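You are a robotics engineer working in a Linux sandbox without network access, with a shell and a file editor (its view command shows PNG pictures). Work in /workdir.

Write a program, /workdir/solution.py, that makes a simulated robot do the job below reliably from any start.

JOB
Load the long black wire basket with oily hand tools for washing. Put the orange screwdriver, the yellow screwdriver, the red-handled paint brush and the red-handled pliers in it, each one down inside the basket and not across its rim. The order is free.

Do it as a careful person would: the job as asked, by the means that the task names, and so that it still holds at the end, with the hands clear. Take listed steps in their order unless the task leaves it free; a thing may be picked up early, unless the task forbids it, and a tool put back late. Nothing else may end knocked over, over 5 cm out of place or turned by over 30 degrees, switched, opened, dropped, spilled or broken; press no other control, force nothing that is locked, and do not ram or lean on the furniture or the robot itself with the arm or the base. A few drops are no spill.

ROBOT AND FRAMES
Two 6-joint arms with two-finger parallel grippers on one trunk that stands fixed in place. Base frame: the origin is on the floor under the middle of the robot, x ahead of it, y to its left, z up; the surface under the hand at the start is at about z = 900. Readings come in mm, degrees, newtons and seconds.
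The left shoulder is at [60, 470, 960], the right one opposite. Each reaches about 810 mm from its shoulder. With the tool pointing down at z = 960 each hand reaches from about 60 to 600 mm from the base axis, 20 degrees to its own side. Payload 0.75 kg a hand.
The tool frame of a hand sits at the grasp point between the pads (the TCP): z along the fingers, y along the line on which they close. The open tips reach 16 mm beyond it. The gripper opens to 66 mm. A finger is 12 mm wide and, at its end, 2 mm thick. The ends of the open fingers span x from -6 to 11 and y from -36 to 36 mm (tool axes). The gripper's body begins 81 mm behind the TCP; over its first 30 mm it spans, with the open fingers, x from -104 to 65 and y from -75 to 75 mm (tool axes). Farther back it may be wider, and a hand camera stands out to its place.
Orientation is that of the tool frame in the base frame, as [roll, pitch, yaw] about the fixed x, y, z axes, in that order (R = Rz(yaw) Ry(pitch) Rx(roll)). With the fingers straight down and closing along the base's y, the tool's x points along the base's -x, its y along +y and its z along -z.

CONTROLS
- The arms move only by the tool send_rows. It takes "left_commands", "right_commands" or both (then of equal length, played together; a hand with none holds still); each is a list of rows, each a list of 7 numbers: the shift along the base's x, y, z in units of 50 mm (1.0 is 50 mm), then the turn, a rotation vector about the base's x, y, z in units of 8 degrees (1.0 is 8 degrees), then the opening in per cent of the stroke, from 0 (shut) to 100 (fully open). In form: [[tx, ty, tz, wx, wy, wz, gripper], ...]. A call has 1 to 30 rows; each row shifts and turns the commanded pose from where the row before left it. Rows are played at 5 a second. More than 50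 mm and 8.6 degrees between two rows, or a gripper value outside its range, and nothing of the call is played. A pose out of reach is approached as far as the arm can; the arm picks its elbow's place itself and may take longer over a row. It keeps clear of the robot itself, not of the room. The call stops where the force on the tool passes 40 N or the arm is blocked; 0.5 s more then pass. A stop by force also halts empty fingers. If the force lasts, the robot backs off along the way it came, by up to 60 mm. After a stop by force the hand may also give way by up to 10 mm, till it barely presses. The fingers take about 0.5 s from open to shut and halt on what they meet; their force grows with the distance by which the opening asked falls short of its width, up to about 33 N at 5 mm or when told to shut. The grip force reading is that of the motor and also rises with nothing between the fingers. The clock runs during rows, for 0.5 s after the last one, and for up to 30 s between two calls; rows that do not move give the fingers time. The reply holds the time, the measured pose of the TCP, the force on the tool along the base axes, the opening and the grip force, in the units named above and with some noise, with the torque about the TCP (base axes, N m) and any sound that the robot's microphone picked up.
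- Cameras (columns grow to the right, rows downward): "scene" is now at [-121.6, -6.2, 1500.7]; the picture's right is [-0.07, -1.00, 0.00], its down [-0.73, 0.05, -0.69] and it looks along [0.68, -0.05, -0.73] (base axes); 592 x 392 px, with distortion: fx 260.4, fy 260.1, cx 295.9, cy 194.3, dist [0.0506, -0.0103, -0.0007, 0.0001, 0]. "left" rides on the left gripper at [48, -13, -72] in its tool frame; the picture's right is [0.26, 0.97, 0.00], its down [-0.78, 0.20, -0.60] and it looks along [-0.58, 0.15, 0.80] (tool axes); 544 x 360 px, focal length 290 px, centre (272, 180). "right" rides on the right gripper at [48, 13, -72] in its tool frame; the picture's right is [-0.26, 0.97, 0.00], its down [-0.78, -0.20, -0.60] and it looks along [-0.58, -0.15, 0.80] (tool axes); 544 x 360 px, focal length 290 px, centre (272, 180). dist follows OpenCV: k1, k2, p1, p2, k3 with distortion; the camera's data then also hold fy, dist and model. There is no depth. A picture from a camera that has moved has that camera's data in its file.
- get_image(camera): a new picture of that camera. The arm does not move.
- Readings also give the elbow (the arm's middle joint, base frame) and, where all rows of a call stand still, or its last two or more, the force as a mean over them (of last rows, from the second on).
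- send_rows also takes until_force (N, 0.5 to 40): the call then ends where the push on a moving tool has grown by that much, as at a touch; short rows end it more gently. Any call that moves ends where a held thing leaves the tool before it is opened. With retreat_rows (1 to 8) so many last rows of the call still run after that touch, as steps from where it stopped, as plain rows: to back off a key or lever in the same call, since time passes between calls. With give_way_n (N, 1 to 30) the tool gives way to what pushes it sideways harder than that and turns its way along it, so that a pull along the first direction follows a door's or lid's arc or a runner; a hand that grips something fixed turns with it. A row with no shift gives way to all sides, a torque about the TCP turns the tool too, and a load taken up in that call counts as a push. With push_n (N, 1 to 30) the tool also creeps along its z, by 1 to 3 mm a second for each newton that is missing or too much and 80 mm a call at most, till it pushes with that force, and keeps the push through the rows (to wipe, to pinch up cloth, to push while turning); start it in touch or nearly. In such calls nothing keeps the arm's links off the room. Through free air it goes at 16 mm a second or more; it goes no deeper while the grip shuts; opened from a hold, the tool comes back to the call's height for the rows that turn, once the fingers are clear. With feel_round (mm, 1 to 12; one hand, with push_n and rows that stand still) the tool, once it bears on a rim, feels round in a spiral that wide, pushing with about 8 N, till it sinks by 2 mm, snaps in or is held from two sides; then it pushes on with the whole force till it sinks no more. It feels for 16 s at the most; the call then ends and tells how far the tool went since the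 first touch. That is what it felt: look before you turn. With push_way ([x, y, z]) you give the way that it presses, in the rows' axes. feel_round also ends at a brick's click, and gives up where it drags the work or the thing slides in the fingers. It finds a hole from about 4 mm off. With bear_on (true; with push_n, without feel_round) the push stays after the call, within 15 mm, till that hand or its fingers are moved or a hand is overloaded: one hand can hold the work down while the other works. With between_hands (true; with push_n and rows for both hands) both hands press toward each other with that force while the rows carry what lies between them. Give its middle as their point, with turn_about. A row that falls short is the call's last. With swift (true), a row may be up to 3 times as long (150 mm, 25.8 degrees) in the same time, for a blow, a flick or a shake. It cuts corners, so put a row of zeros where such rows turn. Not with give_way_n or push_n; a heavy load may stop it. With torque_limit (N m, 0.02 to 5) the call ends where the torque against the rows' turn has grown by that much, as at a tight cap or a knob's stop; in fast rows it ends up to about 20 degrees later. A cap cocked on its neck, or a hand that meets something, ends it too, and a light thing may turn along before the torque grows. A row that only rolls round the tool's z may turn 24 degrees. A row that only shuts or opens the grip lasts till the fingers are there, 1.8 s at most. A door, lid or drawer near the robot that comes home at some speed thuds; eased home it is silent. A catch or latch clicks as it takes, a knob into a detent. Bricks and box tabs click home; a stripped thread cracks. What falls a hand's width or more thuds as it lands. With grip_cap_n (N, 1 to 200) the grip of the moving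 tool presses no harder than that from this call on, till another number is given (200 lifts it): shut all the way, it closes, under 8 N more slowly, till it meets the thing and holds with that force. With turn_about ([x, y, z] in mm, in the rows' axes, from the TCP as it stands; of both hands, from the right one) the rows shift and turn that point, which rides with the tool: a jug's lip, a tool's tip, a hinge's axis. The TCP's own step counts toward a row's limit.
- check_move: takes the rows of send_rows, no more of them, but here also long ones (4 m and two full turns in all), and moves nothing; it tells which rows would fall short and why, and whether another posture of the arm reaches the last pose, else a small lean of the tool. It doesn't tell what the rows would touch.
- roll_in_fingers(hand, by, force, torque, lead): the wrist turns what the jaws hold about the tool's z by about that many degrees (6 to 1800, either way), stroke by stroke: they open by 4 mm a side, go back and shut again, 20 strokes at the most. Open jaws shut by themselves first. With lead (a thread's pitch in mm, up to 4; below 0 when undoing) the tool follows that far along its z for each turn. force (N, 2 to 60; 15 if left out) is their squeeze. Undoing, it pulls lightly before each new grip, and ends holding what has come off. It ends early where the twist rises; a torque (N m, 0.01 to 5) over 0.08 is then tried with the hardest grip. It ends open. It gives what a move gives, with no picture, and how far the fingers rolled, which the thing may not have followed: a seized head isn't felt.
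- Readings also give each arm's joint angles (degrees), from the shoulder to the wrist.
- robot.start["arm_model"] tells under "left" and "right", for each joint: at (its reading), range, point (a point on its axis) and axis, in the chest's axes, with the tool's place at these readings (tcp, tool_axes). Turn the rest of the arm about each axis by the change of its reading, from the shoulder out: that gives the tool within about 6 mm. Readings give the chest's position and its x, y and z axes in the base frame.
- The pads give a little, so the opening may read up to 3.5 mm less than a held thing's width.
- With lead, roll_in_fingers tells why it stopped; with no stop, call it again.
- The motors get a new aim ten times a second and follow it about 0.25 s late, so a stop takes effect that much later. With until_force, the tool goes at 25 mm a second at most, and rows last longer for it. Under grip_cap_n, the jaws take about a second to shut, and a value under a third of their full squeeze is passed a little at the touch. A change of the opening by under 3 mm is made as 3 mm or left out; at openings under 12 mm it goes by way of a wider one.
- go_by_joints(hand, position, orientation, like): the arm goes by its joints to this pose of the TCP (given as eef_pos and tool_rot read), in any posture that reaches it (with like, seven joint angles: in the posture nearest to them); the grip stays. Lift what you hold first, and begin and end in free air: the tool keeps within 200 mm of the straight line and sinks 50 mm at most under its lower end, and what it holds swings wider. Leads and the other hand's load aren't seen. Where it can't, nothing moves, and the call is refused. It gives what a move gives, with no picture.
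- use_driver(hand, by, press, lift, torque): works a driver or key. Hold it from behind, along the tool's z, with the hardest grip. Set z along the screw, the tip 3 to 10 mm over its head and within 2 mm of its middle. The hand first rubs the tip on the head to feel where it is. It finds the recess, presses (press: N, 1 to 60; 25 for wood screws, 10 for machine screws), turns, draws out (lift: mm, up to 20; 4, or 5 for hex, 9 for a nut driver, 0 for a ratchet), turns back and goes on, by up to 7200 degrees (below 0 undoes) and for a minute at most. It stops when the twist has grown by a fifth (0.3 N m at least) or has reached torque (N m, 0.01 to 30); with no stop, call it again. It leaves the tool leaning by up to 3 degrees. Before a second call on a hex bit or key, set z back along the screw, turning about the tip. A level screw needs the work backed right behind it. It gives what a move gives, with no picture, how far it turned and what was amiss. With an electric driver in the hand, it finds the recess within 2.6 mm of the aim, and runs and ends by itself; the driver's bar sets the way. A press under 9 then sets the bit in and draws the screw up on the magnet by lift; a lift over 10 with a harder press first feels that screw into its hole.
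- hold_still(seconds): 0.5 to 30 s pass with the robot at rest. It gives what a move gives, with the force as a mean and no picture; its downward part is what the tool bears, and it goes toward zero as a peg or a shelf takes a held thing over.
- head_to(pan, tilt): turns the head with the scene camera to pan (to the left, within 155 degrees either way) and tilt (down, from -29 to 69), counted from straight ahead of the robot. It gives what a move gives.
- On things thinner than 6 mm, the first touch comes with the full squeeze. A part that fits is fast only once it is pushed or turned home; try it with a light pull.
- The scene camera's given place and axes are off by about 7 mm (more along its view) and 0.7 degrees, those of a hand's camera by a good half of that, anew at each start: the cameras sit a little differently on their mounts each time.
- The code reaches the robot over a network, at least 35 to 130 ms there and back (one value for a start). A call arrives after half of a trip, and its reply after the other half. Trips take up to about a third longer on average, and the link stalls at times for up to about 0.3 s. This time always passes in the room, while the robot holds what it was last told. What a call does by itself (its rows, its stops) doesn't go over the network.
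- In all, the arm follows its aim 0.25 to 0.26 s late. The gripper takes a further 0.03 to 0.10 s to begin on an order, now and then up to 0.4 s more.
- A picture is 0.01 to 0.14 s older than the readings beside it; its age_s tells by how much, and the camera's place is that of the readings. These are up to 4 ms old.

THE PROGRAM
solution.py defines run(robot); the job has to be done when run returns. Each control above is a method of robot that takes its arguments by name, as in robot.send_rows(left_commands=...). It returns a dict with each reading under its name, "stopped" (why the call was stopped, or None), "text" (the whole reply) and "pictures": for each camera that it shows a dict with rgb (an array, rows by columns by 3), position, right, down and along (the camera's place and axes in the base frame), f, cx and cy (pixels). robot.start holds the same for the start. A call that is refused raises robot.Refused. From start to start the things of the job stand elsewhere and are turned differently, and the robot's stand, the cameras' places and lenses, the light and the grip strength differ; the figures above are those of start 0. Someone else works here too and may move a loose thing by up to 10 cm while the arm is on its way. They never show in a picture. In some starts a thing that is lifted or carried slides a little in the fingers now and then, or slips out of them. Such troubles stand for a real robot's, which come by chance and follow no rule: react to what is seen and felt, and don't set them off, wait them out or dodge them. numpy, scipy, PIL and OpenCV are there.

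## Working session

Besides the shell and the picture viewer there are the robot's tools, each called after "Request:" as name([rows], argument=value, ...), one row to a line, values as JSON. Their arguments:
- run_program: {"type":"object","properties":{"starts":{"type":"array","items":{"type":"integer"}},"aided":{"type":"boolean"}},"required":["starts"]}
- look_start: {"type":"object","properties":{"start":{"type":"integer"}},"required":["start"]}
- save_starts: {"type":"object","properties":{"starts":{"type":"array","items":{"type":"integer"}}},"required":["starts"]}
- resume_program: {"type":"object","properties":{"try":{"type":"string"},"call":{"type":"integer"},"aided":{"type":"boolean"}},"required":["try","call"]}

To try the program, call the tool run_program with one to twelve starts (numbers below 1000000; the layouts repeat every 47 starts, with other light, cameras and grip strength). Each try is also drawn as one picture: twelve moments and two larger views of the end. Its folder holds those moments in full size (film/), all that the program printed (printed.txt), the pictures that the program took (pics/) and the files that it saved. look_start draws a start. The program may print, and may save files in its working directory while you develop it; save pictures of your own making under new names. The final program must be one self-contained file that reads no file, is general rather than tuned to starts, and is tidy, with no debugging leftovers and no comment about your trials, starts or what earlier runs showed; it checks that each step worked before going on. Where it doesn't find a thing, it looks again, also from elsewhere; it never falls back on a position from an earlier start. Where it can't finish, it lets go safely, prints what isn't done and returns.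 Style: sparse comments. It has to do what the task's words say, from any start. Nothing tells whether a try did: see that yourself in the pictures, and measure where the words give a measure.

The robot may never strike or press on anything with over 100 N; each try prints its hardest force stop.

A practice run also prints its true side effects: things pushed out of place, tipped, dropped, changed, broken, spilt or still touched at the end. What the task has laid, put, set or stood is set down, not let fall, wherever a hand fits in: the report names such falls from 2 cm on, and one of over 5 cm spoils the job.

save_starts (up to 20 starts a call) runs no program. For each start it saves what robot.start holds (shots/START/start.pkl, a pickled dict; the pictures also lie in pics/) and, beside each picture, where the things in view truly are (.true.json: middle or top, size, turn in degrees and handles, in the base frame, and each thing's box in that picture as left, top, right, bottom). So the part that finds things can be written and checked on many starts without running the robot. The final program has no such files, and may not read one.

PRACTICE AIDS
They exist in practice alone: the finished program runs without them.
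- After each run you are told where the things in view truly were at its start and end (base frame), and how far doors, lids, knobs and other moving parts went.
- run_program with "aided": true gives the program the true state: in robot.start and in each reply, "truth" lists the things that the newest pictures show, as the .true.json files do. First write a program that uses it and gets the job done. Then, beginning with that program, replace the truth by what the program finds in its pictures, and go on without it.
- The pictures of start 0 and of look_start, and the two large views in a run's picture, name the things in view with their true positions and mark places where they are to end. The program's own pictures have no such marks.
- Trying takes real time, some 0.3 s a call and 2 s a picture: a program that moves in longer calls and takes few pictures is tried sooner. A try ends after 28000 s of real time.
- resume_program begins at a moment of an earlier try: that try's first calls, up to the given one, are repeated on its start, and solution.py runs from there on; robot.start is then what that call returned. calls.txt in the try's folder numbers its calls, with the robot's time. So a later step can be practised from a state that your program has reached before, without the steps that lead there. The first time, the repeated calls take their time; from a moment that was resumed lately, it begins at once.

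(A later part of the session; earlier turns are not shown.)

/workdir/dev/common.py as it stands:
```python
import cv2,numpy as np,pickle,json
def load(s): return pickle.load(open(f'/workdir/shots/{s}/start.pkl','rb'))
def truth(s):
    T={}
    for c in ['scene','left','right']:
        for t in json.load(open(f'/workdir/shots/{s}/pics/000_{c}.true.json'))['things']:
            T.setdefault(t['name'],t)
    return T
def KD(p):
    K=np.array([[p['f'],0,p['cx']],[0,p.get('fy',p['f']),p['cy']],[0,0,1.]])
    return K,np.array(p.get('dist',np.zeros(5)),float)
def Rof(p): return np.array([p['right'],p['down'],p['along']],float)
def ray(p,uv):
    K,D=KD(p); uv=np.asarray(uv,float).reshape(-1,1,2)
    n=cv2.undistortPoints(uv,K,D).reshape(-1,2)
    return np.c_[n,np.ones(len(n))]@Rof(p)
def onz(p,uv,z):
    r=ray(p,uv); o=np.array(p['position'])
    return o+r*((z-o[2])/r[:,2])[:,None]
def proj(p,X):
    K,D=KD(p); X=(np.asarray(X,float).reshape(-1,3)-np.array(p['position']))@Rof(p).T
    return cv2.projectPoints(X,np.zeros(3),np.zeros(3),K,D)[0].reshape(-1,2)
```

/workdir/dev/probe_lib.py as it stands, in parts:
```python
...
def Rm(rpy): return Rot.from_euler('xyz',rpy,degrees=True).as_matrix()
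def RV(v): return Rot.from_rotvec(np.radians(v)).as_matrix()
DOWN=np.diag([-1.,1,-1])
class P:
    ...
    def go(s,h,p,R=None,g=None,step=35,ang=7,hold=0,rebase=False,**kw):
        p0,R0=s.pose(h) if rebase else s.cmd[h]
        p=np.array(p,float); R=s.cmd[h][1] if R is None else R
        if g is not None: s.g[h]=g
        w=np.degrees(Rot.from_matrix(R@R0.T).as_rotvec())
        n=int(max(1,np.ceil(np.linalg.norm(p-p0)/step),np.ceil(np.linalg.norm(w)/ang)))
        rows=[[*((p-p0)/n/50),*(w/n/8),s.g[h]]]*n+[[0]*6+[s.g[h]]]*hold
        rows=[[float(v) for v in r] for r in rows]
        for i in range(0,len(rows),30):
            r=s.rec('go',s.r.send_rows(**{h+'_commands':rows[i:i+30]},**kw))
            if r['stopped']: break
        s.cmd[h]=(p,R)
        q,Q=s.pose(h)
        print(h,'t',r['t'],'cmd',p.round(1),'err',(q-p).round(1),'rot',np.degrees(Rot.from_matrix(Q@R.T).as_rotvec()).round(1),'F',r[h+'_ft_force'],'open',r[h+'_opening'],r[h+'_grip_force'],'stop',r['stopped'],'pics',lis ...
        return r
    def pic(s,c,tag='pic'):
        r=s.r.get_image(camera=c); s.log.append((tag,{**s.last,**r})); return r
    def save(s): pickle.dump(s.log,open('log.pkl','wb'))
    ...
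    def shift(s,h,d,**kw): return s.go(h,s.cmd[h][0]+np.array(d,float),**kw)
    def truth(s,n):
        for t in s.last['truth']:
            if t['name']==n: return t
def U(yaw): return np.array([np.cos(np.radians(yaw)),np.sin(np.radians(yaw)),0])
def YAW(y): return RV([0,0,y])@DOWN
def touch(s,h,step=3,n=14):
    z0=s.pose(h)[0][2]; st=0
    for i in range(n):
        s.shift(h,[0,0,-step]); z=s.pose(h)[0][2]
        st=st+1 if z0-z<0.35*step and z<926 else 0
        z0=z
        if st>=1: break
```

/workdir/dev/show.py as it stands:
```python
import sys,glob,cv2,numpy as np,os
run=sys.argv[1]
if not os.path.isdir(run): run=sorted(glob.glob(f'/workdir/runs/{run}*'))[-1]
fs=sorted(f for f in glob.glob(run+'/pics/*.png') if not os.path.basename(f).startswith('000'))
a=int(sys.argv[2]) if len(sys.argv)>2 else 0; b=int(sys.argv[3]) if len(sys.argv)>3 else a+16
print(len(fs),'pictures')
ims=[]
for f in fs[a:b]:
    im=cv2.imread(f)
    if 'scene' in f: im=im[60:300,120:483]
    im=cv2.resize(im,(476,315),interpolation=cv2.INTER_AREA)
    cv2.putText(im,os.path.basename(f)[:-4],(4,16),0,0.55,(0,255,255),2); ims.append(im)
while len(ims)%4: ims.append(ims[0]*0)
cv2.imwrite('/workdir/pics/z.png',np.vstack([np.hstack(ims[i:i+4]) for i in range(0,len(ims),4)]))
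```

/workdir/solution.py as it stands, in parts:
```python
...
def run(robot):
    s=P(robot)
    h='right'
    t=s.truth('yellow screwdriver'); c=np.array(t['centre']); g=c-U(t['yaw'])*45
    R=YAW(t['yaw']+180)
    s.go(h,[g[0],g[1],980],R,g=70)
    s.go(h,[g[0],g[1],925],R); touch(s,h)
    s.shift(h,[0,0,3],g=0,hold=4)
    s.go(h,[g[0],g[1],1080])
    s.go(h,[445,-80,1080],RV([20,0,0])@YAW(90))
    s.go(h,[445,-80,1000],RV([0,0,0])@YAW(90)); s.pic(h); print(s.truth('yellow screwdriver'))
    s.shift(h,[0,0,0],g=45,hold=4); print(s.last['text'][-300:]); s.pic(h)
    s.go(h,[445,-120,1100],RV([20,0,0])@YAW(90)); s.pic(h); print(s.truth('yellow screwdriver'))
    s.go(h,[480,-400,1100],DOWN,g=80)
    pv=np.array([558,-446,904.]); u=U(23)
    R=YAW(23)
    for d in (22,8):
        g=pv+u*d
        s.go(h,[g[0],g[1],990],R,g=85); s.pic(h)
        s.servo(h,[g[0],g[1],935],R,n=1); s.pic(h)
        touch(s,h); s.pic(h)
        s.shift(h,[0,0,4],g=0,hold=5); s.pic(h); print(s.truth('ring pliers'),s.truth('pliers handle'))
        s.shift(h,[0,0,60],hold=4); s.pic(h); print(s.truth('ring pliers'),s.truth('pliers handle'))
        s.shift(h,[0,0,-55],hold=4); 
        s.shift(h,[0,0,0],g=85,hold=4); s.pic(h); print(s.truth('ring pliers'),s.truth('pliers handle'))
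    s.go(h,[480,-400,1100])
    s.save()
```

View /workdir/pics/z.png

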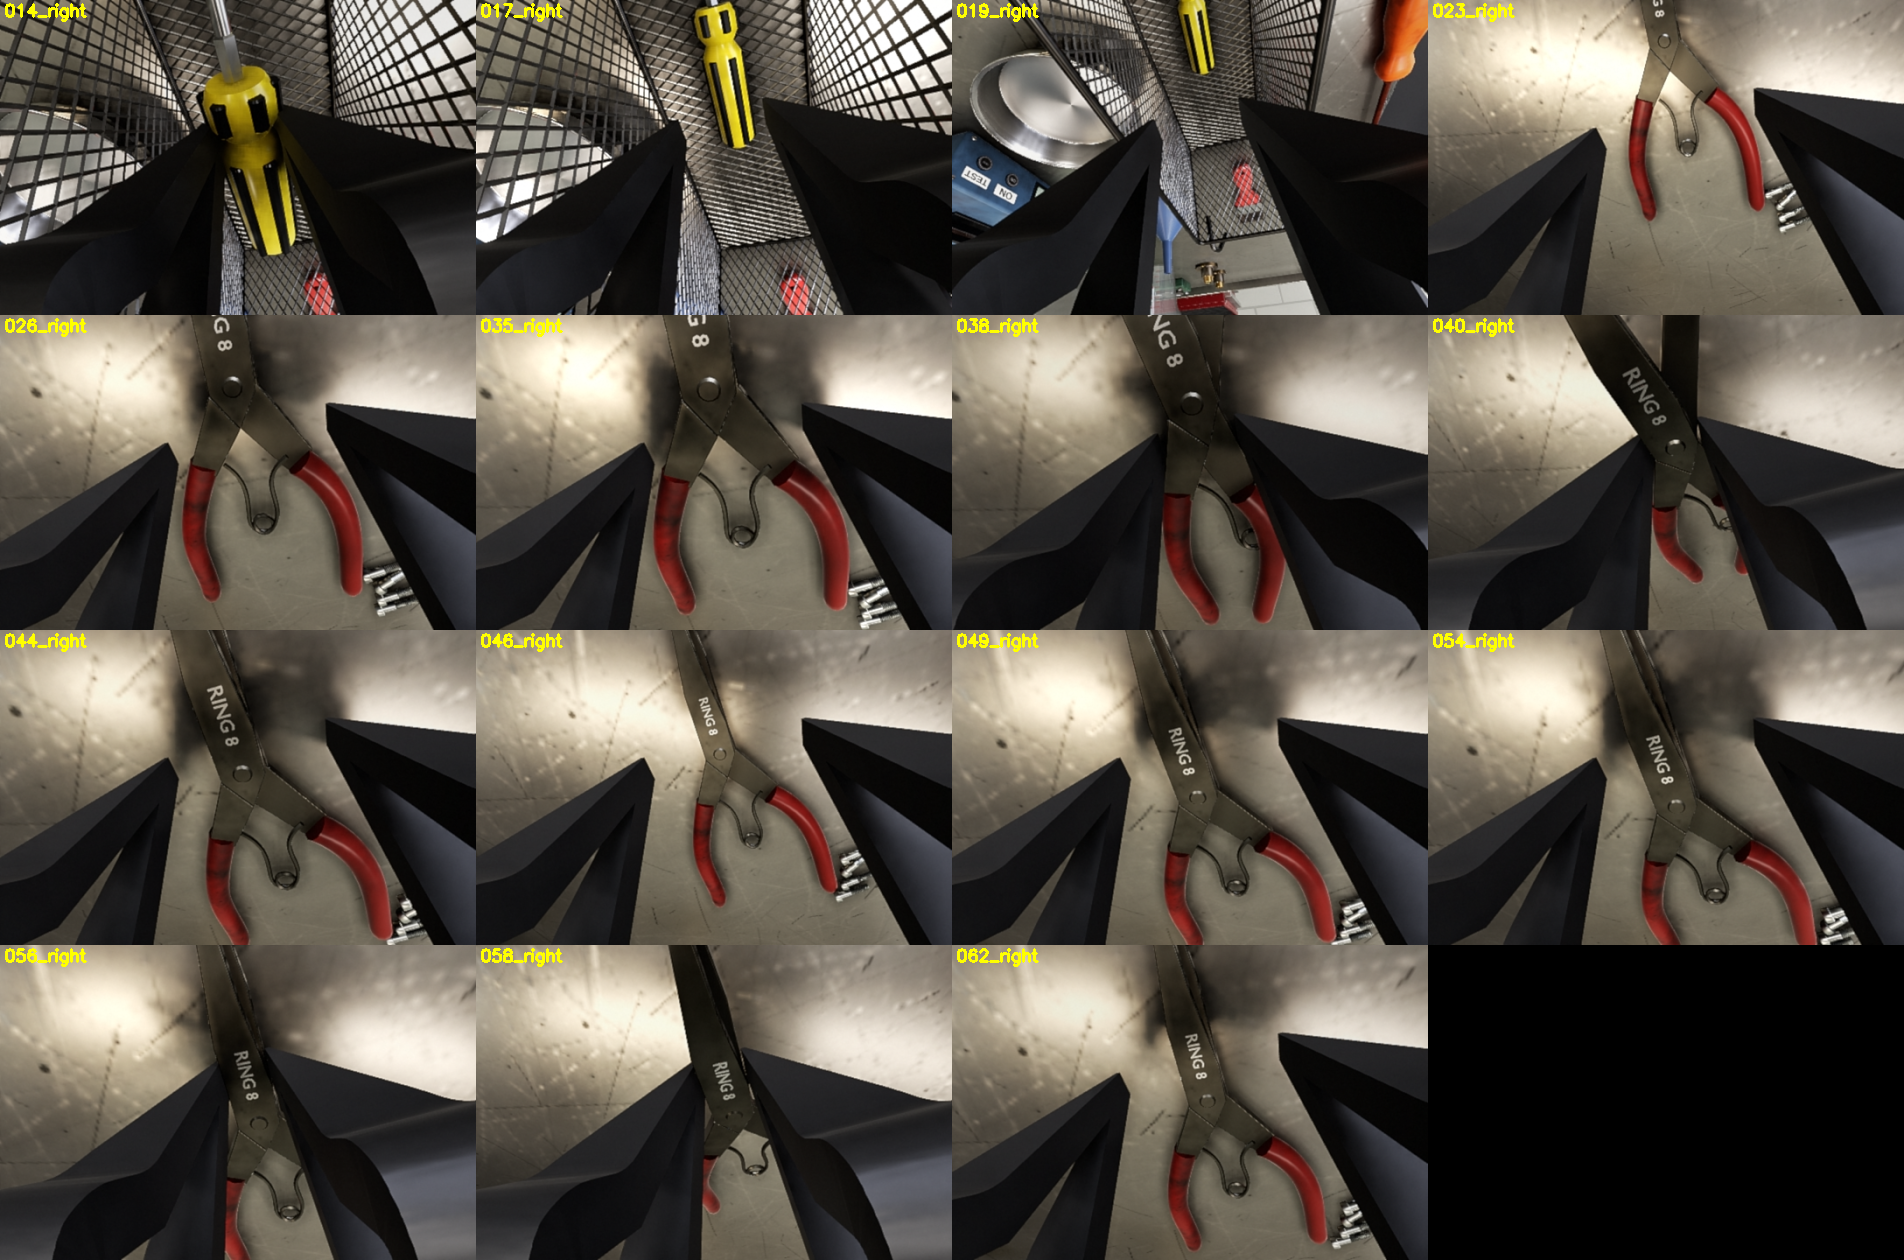

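```bash
cd /workdir; cat > dev/rect.py <<'E'
import sys; sys.path.insert(0,'/workdir/dev')
from common import *
def rect(p,c,yaw,z,a=(-130,130),b=(-70,70),S=5,grid=True):
    u=np.array([np.cos(np.radians(yaw)),np.sin(np.radians(yaw)),0]);v=np.array([-u[1],u[0],0])
    A,B=np.meshgrid(np.arange(a[0],a[1],1/S),np.arange(b[1],b[0],-1/S))
    X=np.array([c[0],c[1],z])+A[...,None]*u+B[...,None]*v
    uv=proj(p,X.reshape(-1,3)).reshape(A.shape+(2,)).astype(np.float32)
    im=cv2.remap(p['rgb'][:,:,::-1].copy(),uv[...,0],uv[...,1],cv2.INTER_CUBIC)
    if grid:
        for t in range(-200,200,10):
            col=(0,255,255) if t%50==0 else (0,140,0)
            if a[0]<=t<a[1]: im[::4,int((t-a[0])*S)]=col
            if b[0]<t<=b[1]: im[int((b[1]-t)*S),::4]=col
    return im
E
python3 - <<'E'
import sys; sys.path.insert(0,'/workdir/dev')
from rect import *
L=pickle.load(open('runs/005_start0/log.pkl','rb'))
P=[r for t,r in L if t=='pic' and 'right' in r['pictures']]
o=[rect(P[k]['pictures']['right'],(558,-446),23,906,a=(-100,170),S=6) for k in (11,12)]
cv2.imwrite('pics/z.png',np.vstack(o))
E
```

```text
(no output)
```

View /workdir/pics/z.png

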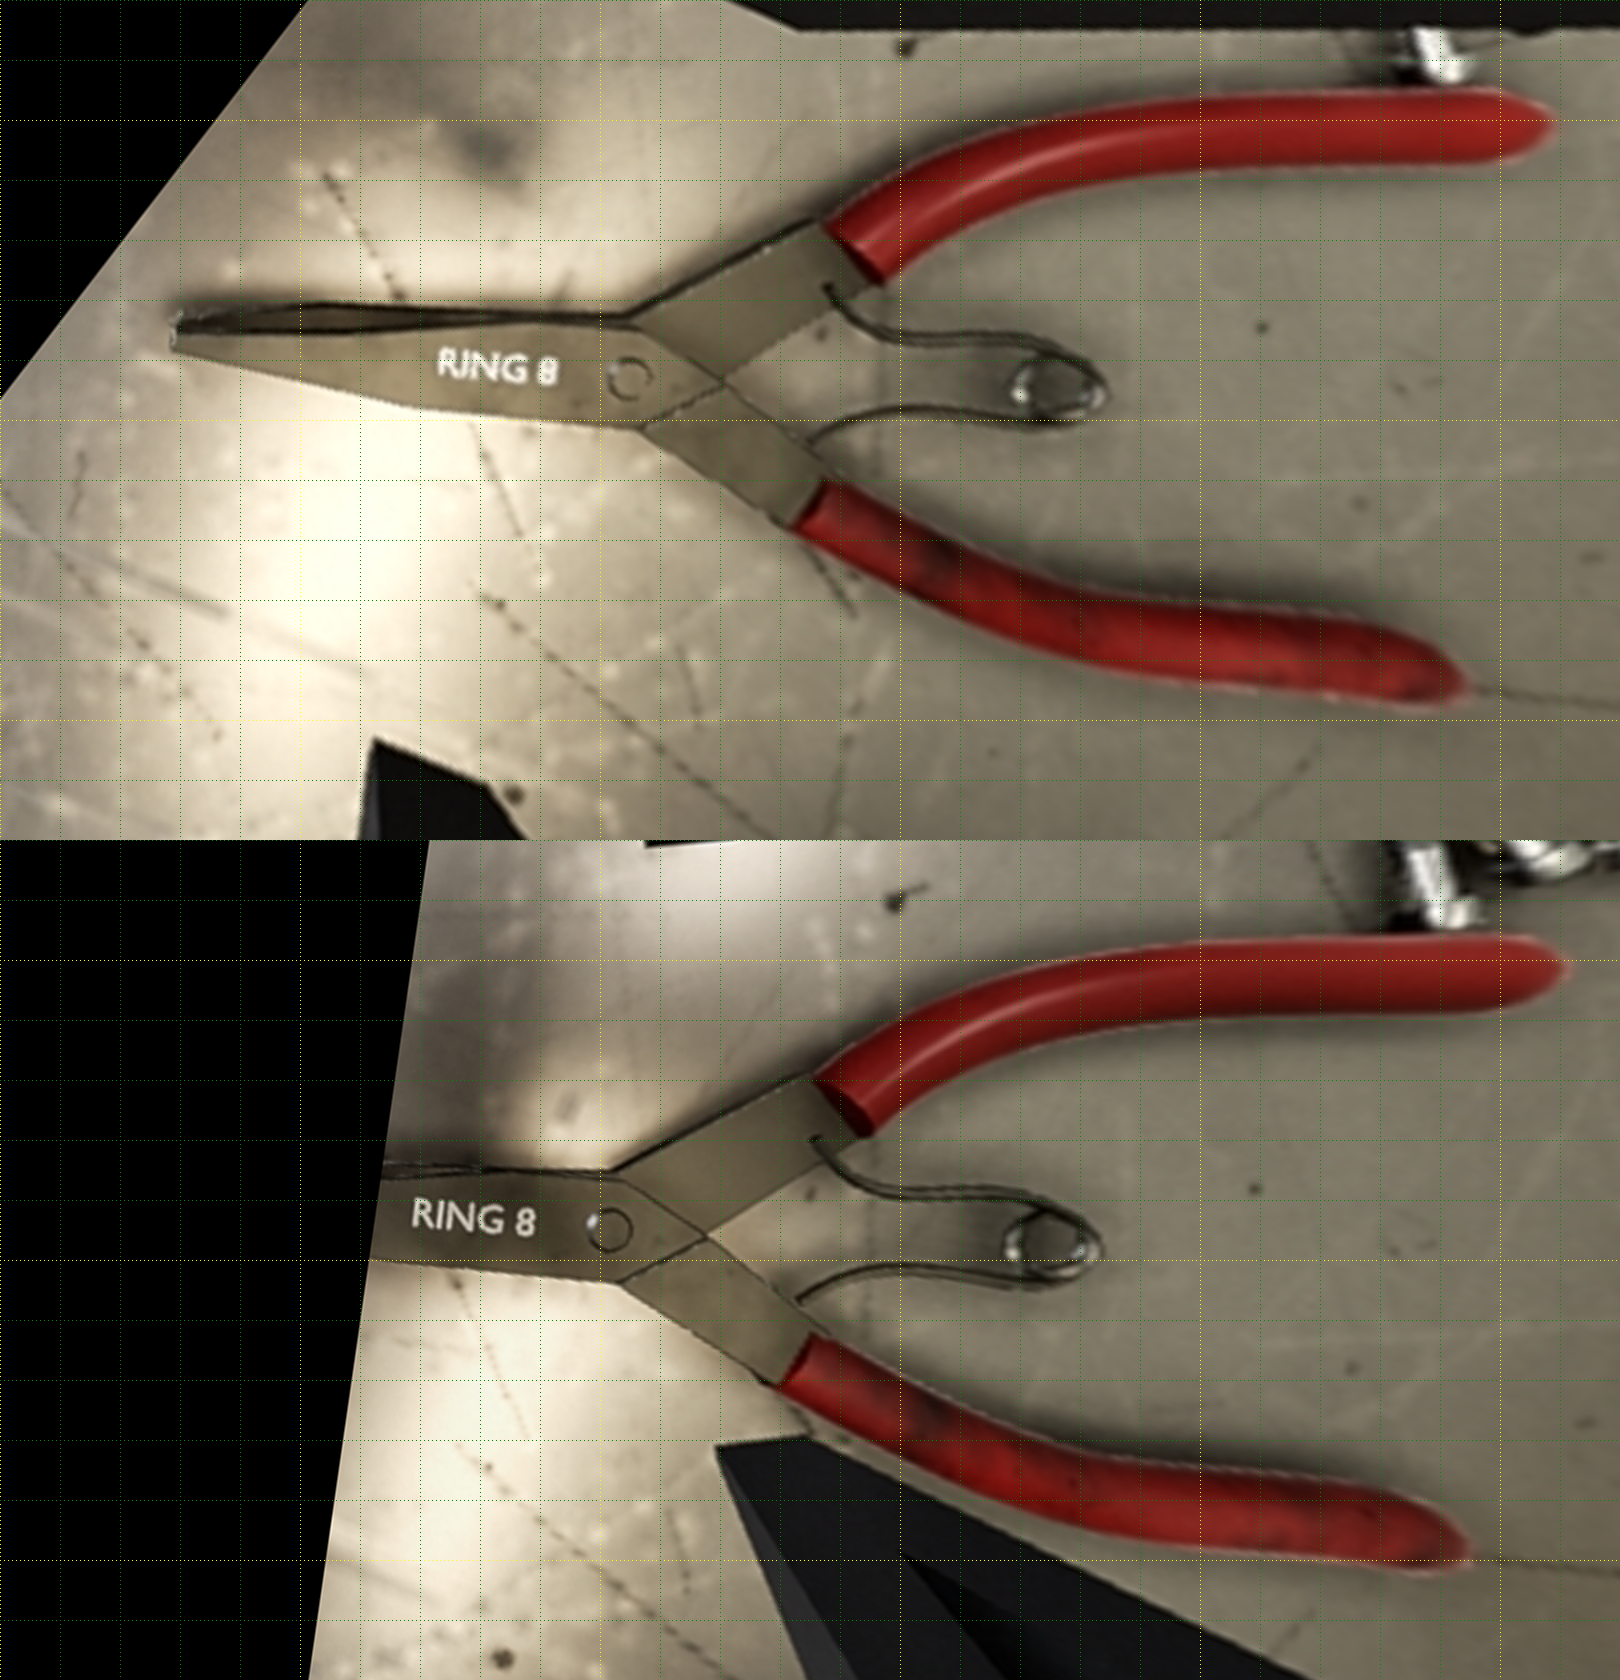

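```bash
cd /workdir; cat dev/probe_lib.py > solution.py; cat >> solution.py <<'E'
def rep(s,tag):
    s.pic('right')
    a,b=s.truth('ring pliers'),s.truth('pliers handle')
    print('##',tag,s.last['right_eef_pos'],s.last['right_opening'],s.last['right_grip_force'],a and (a['centre'],a['yaw'],a['tilt'],a['foot_top_z']),b and (b['centre'],b['axis'],b['pivot'],b['now']))
def run(robot):
    s=P(robot)
    h='right'
    s.go(h,[480,-400,1100],DOWN,g=50)
    pv=np.array([559,-440,904.]); u=U(19); v=U(109)
    R=YAW(-7)
    g=pv+u*55-v*30
    s.go(h,[g[0],g[1],990],R,g=45); s.pic(h)
    s.go(h,[g[0]+2,g[1],927],R); s.pic(h)
    touch(s,h); s.pic(h)
    s.shift(h,[0,0,4],g=0,hold=7,grip_cap_n=12); rep(s,'shut')
    for k in range(3):
        s.shift(h,[-5,0,45],hold=2); rep(s,'lift')
    for cap in (8,6,4,3,2,1.5):
        s.shift(h,[0,0,0],hold=8,grip_cap_n=cap); rep(s,cap); s.pic('scene')
    s.save()
E
```

```text
(no output)
```

Request:
run_program(starts=[0], aided=true)

```text
start 0: the program ran to its end; ended at 28 s after 33 calls; force stops 0; side effects: none; picture: runs/008_start0/film.png
truly, at the start (base frame, mm): orange screwdriver middle [261.0, 33.0, 920.0], turned 96.0 degrees; mesh basket top [445.0, -80.0, 905.0], turned -90.0 degrees; yellow screwdriver middle [323.0, -393.0, 913.0], turned -100.0 degrees; paint brush middle [426.0, 271.0, 908.0], turned 91.0 degrees; ring pliers middle [599.0, -441.0, 906.0], turned 94.0 degrees; hex key middle [404.0, -434.0, 902.0], turned -175.0 degrees; shift solenoid middle [472.0, -660.0, 1011.0], turned -158.0 degrees; shift solenoid middle [486.0, -692.0, 1011.0], turned -158.0 degrees; shift solenoid middle [496.0, -720.0, 1011.0], turned -158.0 degrees; shift solenoid middle [506.0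, -751.0, 1011.0], turned -158.0 degrees; valve body middle [454.0, -775.0, 1010.0], turned -158.0 degrees; clutch drum middle [421.0, -759.0, 940.0], turned -90.0 degrees; pliers handle middle [609.0, -393.0, 906.0], turned to -0.0 degrees (shut 0.0, open 24.0); shift solenoid middle [518.0, -782.0, 1011.0], turned -158.0 degrees; funnel middle [580.0, 240.0, 962.0], turned -90.0 degrees; spacer sleeve middle [609.0, -323.0, 903.0], turned -90.0 degrees
truly, at the end (base frame, mm): orange screwdriver middle [261.0, 33.0, 920.0], turned 96.0 degrees; mesh basket top [445.0, -80.0, 905.0], turned -90.0 degrees; yellow screwdriver middle [323.0, -393.0, 913.0], turned -100.0 degrees; paint brush middle [426.0, 271.0, 908.0], turned 91.0 degrees; ring pliers middle [600.0, -441.0, 906.0], turned 91.0 degrees; pliers handle middle [612.0, -393.0, 906.0], turned to -0.0 degrees (shut 0.0, open 24.0); valve body bolt middle [651.0, -340.0, 904.0], turned 131.0 degrees; valve body bolt middle [658.0, -331.0, 904.0], turned 159.0 degrees; valve body bolt middle [675.0, -319.0, 904.0], turned 133.0 degrees; valve body bolt middle [689.0, -313.0, 904.0], turned 130.0 degrees; shift solenoid middle [472.0, -660.0, 1011.0], turned -158.0 degrees; shift solenoid middle [486.0, -692.0, 1011.0], turned -158.0 degrees; shift solenoid middle [496.0, -720.0, 1011.0], turned -158.0 degrees; shift solenoid middle [506.0, -751.0, 1011.0], turned -158.0 degrees; shift solenoid middle [518.0, -782.0, 1011.0], turned -158.0 degrees; valve body middle [454.0, -775.0, 1010.0], turned -158.0 degrees
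truly, parts that move: pliers handle turns from 0 (shut) to 24 (open) degrees: -0 at the start, -0 to -0 on the way, -0 at the end
.0, 906.0], 91.0, 0, [899.0, 914.0]) ([612.0, -393.0, 906.0], [0.0, 0.0, -1.0], [558.0, -444.0, 904.0], -0.0)
right t 11.6 cmd [ 612.8 -450.5 1018. ] err [ -3.3  -0.  -13.8] rot [-0.2  1.3  0. ] F [-4.5, -0.6, 1.3] open 0.0 25.8 stop None pics []
## lift [609.5, -450.5, 1004.2] 0.0 25.8 ([600.0, -441.0, 906.0], 91.0, 0, [899.0, 914.0]) ([612.0, -393.0, 906.0], [0.0, 0.0, -1.0], [558.0, -444.0, 904.0], -0.0)
right t 12.5 cmd [ 607.8 -450.5 1063. ] err [  1.8   0.1 -58.9] rot [-0.2  1.3  0. ] F [-0.7, -0.3, 1.3] open 0.0 26.1 stop None pics []
## lift [609.6, -450.4, 1004.1] 0.0 26.1 ([600.0, -441.0, 906.0], 91.0, 0, [899.0, 914.0]) ([612.0, -393.0, 906.0], [0.0, 0.0, -1.0], [558.0, -444.0, 904.0], -0.0)
right t 15.0 cmd [ 607.8 -450.5 1063. ] err [  1.8   0.1 -59.2] rot [-0.2  1.3  0. ] F [-1.9, -0.1, 2.0] open 0.0 25.8 stop None pics []
## 8 [609.6, -450.4, 1003.8] 0.0 25.8 ([600.0, -441.0, 906.0], 91.0, 0, [899.0, 914.0]) ([612.0, -393.0, 906.0], [0.0, 0.0, -1.0], [558.0, -444.0, 904.0], -0.0)
right t 17.6 cmd [ 607.8 -450.5 1063. ] err [  1.8   0.1 -59.6] rot [-0.2  1.4  0. ] F [0.1, -0.6, 2.7] open 0.0 25.6 stop None pics []
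## 6 [609.6, -450.4, 1003.4] 0.0 25.6 ([600.0, -441.0, 906.0], 91.0, 0, [899.0, 914.0]) ([612.0, -393.0, 906.0], [0.0, 0.0, -1.0], [558.0, -444.0, 904.0], -0.0)
right t 20.3 cmd [ 607.8 -450.5 1063. ] err [  1.9  -0.1 -60.1] rot [-0.2  1.4  0. ] F [-1.0, -0.2, 2.4] open 0.0 25.7 stop None pics []
## 4 [609.7, -450.6, 1002.9] 0.0 25.7 ([600.0, -441.0, 906.0], 91.0, 0, [899.0, 914.0]) ([612.0, -393.0, 906.0], [0.0, 0.0, -1.0], [558.0, -444.0, 904.0], -0.0)
right t 22.9 cmd [ 607.8 -450.5 1063. ] err [  1.9  -0.1 -60.5] rot [-0.2  1.4  0. ] F [-0.5, -0.5, 1.0] open 0.0 25.7 stop None pics []
## 3 [609.7, -450.6, 1002.5] 0.0 25.7 ([600.0, -441.0, 906.0], 91.0, 0, [899.0, 914.0]) ([612.0, -393.0, 906.0], [0.0, 0.0, -1.0], [558.0, -444.0, 904.0], -0.0)
right t 25.6 cmd [ 607.8 -450.5 1063. ] err [  2.    0.2 -60.7] rot [-0.2  1.5  0. ] F [-1.1, -0.1, 1.4] open 0.0 26.8 stop None pics []
## 2 [609.8, -450.3, 1002.3] 0.0 26.8 ([600.0, -441.0, 906.0], 91.0, 0, [899.0, 914.0]) ([612.0, -393.0, 906.0], [0.0, 0.0, -1.0], [558.0, -444.0, 904.0], -0.0)
right t 28.2 cmd [ 607.8 -450.5 1063. ] err [  2.    0.2 -60.9] rot [-0.2  1.5  0. ] F [0.5, -0.1, 0.9] open 0.0 25.6 stop None pics []
## 1.5 [609.8, -450.3, 1002.1] 0.0 25.6 ([600.0, -441.0, 906.0], 91.0, 0, [899.0, 914.0]) ([612.0, -393.0, 906.0], [0.0, 0.0, -1.0], [558.0, -444.0, 904.0], -0.0)
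```

```bash
cd /workdir; head -14 runs/008_start0/printed.txt | cut -c1-300; python3 dev/show.py 008 0 8
```

```text
right t 1.8 cmd [ 480. -400. 1100.] err [-1.5 -0.9 -2.2] rot [0.  0.6 0. ] F [-20.1, -4.1, -13.6] open 33.1 0.1 stop None pics []
right t 3.6 cmd [ 620.8 -450.5  990. ] err [-2.9  2.1 -4.6] rot [-0.1  0.6  0.1] F [-24.0, -0.5, -7.0] open 30.0 0.0 stop None pics []
right t 4.7 cmd [ 622.8 -450.5  927. ] err [-1.3  2.  -4.1] rot [-0.1  0.6  0.3] F [27.2, 1.9, 13.6] open 30.0 0.1 stop None pics []
right t 5.7 cmd [ 622.8 -450.5  924. ] err [-0.3  2.  -1.3] rot [-0.1  0.3  0.3] F [26.9, 1.7, 16.1] open 29.6 0.0 stop None pics []
right t 8.0 cmd [ 622.8 -450.5  928. ] err [-0.5  0.3 -5.4] rot [-0.3  0.2  0.1] F [10.9, 0.4, 5.4] open 12.1 11.2 stop None pics []
## shut [622.3, -450.2, 922.6] 12.1 11.2 ([605.0, -436.0, 906.0], 93.0, 0, [899.0, 914.0]) ([616.0, -388.0, 906.0], [0.0, 0.0, -1.0], [564.0, -440.0, 904.0], -0.0)
right t 9.9 cmd [ 617.8 -450.5  973. ] err [ -3.    0.4 -19.3] rot [-0.2  1.8  0. ] F [-6.9, -0.7, -2.5] open 0.0 26.1 stop stopped in row 4 (right hand): the held thing left the tool; the commanded pose is now the measured one pics []
## lift [614.8, -450.1, 953.7] 0.0 26.1 ([600.0, -441.0, 906.0], 91.0, 0, [899.0, 914.0]) ([612.0, -393.0, 906.0], [0.0, 0.0, -1.0], [558.0, -444.0, 904.0], -0.0)
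right t 11.6 cmd [ 612.8 -450.5 1018. ] err [ -3.3  -0.  -13.8] rot [-0.2  1.3  0. ] F [-4.5, -0.6, 1.3] open 0.0 25.8 stop None pics []
## lift [609.5, -450.5, 1004.2] 0.0 25.8 ([600.0, -441.0, 906.0], 91.0, 0, [899.0, 914.0]) ([612.0, -393.0, 906.0], [0.0, 0.0, -1.0], [558.0, -444.0, 904.0], -0.0)
right t 12.5 cmd [ 607.8 -450.5 1063. ] err [  1.8   0.1 -58.9] rot [-0.2  1.3  0. ] F [-0.7, -0.3, 1.3] open 0.0 26.1 stop None pics []
## lift [609.6, -450.4, 1004.1] 0.0 26.1 ([600.0, -441.0, 906.0], 91.0, 0, [899.0, 914.0]) ([612.0, -393.0, 906.0], [0.0, 0.0, -1.0], [558.0, -444.0, 904.0], -0.0)
right t 15.0 cmd [ 607.8 -450.5 1063. ] err [  1.8   0.1 -59.2] rot [-0.2  1.3  0. ] F [-1.9, -0.1, 2.0] open 0.0 25.8 stop None pics []
## 8 [609.6, -450.4, 1003.8] 0.0 25.8 ([600.0, -441.0, 906.0], 91.0, 0, [899.0, 914.0]) ([612.0, -393.0, 906.0], [0.0, 0.0, -1.0], [558.0, -444.0, 904.0], -0.0)
19 pictures
```

View /workdir/pics/z.png

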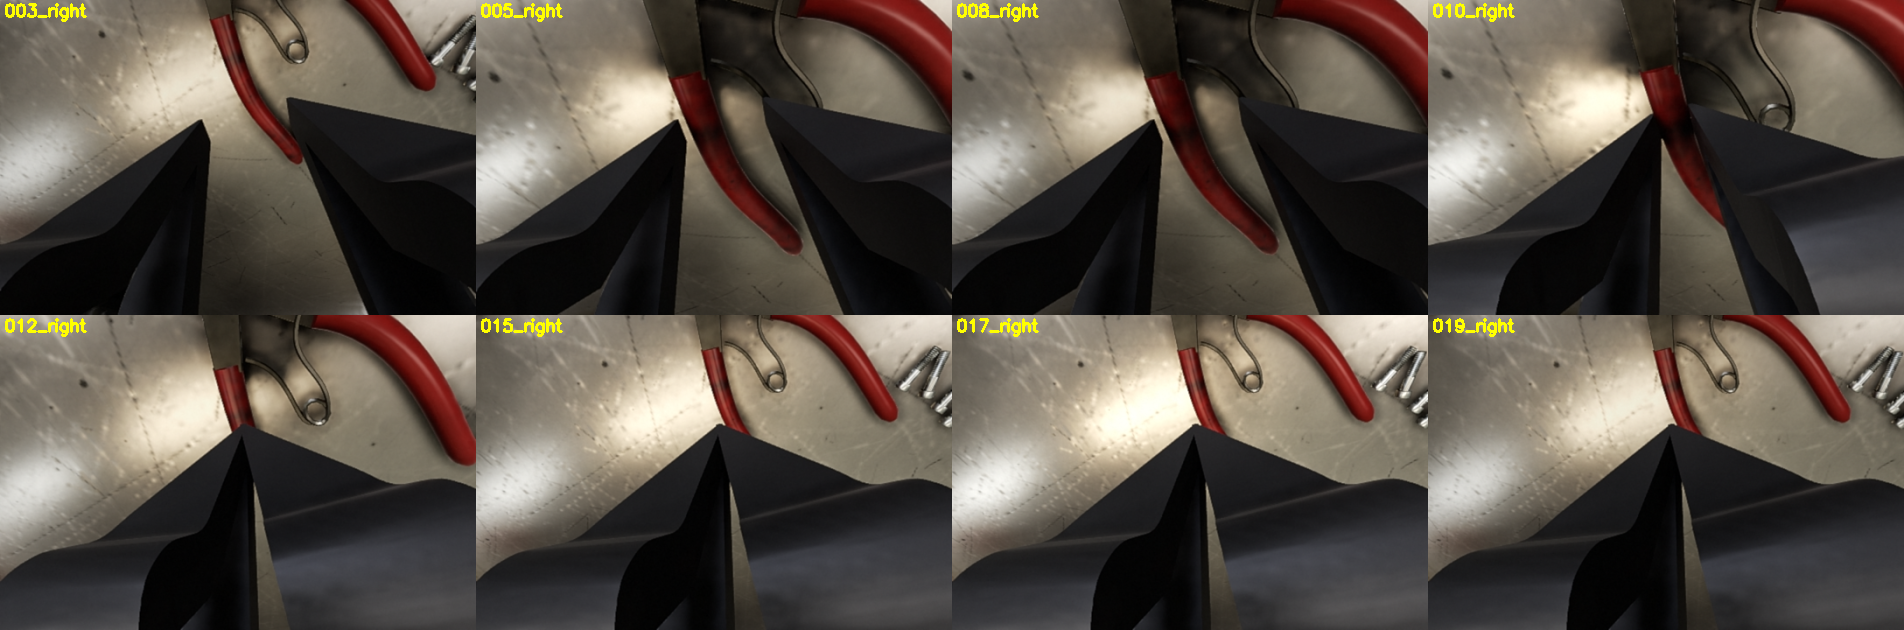

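```bash
cd /workdir; cat > dev/kin.py <<'E'
SIDE={'left':1,'right':-1}
UPPER,FORE,HAND,CRANK=305.9,300.0,199.7,np.radians(11.31)
def shoulder(h): return np.array([60.,470.*SIDE[h],960.])
def Ry(a): return np.array([[np.cos(a),0,np.sin(a)],[0,1,0],[-np.sin(a),0,np.cos(a)]])
def Rz(a): return np.array([[np.cos(a),-np.sin(a),0],[np.sin(a),np.cos(a),0],[0,0,1]])
def fk(h,q):
    a=np.radians(q); s=-SIDE[h]
    B=Rz(s*a[0]); e=shoulder(h)+B@Ry(a[1]+CRANK)[:,2]*UPPER
    F=B@Ry(a[1]+a[2]); w=e+F[:,2]*FORE
    R=F@Rz(s*a[3])@Ry(a[4])@Rz(s*a[5])
    return w+R[:,2]*HAND,R
def ik(h,p,R):
    s=-SIDE[h]; d=p-R[:,2]*HAND-shoulder(h); D=np.linalg.norm(d)
    c=(D*D-UPPER**2-FORE**2)/(2*UPPER*FORE)
    if abs(c)>1: return None
    bend=np.arccos(c); az=np.arctan2(d[1],d[0])
    up=np.arctan2(np.hypot(d[0],d[1]),d[2])-np.arctan2(FORE*np.sin(bend),UPPER+FORE*c)
    M=(Rz(az)@Ry(up+bend)).T@R
    return np.degrees([s*az,up-CRANK,bend+CRANK,s*np.arctan2(M[1,2],M[0,2]),np.arccos(np.clip(M[2,2],-1,1)),s*np.arctan2(M[2,1],-M[2,0])])
def jq(r,h): return np.delete(np.array(r[h+'_joint angles'],float),2)
E
python3 - <<'E'
exec(open('/workdir/dev/probe_lib.py').read()); exec(open('/workdir/dev/kin.py').read())
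np.set_printoptions(precision=2,suppress=True,linewidth=200)
L=pickle.load(open('/workdir/runs/005_start0/log.pkl','rb'))
for t,r in L[::4]:
    for h in('left','right'):
        p,R=fk(h,jq(r,h)); P0=np.array(r[h+'_eef_pos']);R0=Rm(r[h+'_tool_rot'])
        print(h,p-P0,np.degrees(Rot.from_matrix(R@R0.T).as_rotvec()),ik(h,P0,R0)-jq(r,h))
E
sed -i "s/        s.cmd\[h\]=(p,R)$/        s.cmd[h]=(p,R); r['cmd']=(h,p,R)/" dev/probe_lib.py
cat dev/probe_lib.py dev/kin.py > solution.py; cat >> solution.py <<'E'
def run(robot):
    s=P(robot)
    rng=np.random.default_rng(int(abs(s.last['head pan, tilt'][0]*10+s.last['head pan, tilt'][1]*100)))
    b=s.truth('mesh basket'); c=np.array(b.get('top') or b['centre']); yaw=(b['yaw']%180)-90
    for h in ('right','left'):
        sg=SIDE[h]; n=0; tries=0
        s.go(h,[330,sg*300,1120],YAW(-sg*70),g=35)
        while n<7 and tries<500:
            tries+=1
            R=RV([0,0,yaw+rng.normal()*2])@RV([-sg*rng.uniform(0,35),rng.normal()*2,0])@YAW(-sg*90)
            p=c+RV([0,0,yaw])@np.array([rng.normal()*8,sg*rng.uniform(-20,170),0]); p[2]=rng.uniform(1085,1130)
            if np.linalg.norm(p-R[:,2]*HAND-shoulder(h))>590: continue
            n+=1
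            s.go(h,p,R); s.pic(h)
            for k in range(2):
                s.shift(h,[rng.normal()*4,rng.normal()*4,rng.normal()*4])
        s.go(h,[330,sg*330,1120],YAW(-sg*70))
        s.go(h,[250,sg*470,1180],DOWN)
    s.pic('scene')
    s.save()
E
```

```text
left [ 0.73 -0.26 -0.3 ] [-0.03 -0.03 -0.05] [ 0.04 -0.18  0.11 -0.06 -0.09  0.12]
right [0.48 0.23 0.21] [-0.01  0.    0.03] [-0.06 -0.1   0.13  0.01 -0.03 -0.03]
left [ 0.58 -0.03  0.17] [-0.02 -0.06  0.  ] [ 0.05 -0.09  0.11 -0.01 -0.04  0.04]
right [ 0.06  0.22 -0.33] [-0.01  0.11  0.11] [ 0.03 -0.12  0.14 -0.09 -0.09  0.1 ]
left [ 0.23 -0.53  0.16] [-0.   -0.08 -0.1 ] [-0.03 -0.14  0.18  0.03 -0.06  0.03]
right [ 0.46  0.32 -0.79] [-0.08  0.03  0.04] [ 0.01 -0.18  0.14  0.02 -0.05  0.06]
left [-0.02 -0.26  0.1 ] [-0.   -0.08  0.  ] [-0.04 -0.02  0.04  0.    0.05  0.06]
right [ 0.36  0.08 -0.3 ] [-0.1  -0.02  0.09] [-0.   -0.15  0.2   0.08 -0.11  0.13]
left [ 0.38 -0.36 -0.1 ] [-0.   -0.07  0.  ] [-0.02 -0.09  0.08 -0.02  0.03  0.09]
right [ 0.29  0.23 -0.33] [-0.1  -0.01  0.04] [-0.02 -0.21  0.3   0.08 -0.16  0.06]
left [ 0.37 -0.07  0.08] [-0.07 -0.03  0.01] [ 0.02 -0.06  0.03 -0.1  -0.01  0.11]
right [ 0.4   0.57 -0.42] [ 0.11 -0.03  0.01] [ 0.02 -0.05  0.   -0.05  0.15 -0.  ]
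left [ 0.31 -0.32 -0.24] [ 0.   0.1 -0.1] [-0.08 -0.1   0.04  0.   -0.04  0.02]
right [ 0.46 -0.14  0.2 ] [-0.01 -0.08 -0.02] [ 0.02 -0.04  0.1   0.04 -0.    0.01]
left [ 0.51  0.31 -0.44] [0.09 0.1  0.04] [-0.   -0.12  0.01  0.1   0.01 -0.  ]
right [ 0.61  0.01 -0.21] [ 0.03 -0.01 -0.01] [ 0.05 -0.15  0.23 -0.02 -0.06  0.04]
left [ 0.39  0.41 -0.02] [-0.01  0.1   0.05] [ 0.1  -0.13  0.11 -0.01 -0.08  0.06]
right [0.45 0.02 0.34] [-0.01 -0.02  0.02] [-0.   -0.07  0.18  0.01 -0.08  0.02]
left [ 0.49  0.41 -0.12] [-0.01  0.1   0.05] [ 0.1  -0.14  0.1  -0.01 -0.06  0.06]
right [ 0.26  0.45 -0.46] [-0.    0.07  0.08] [-0.05 -0.13  0.14 -0.   -0.07  0.03]
```

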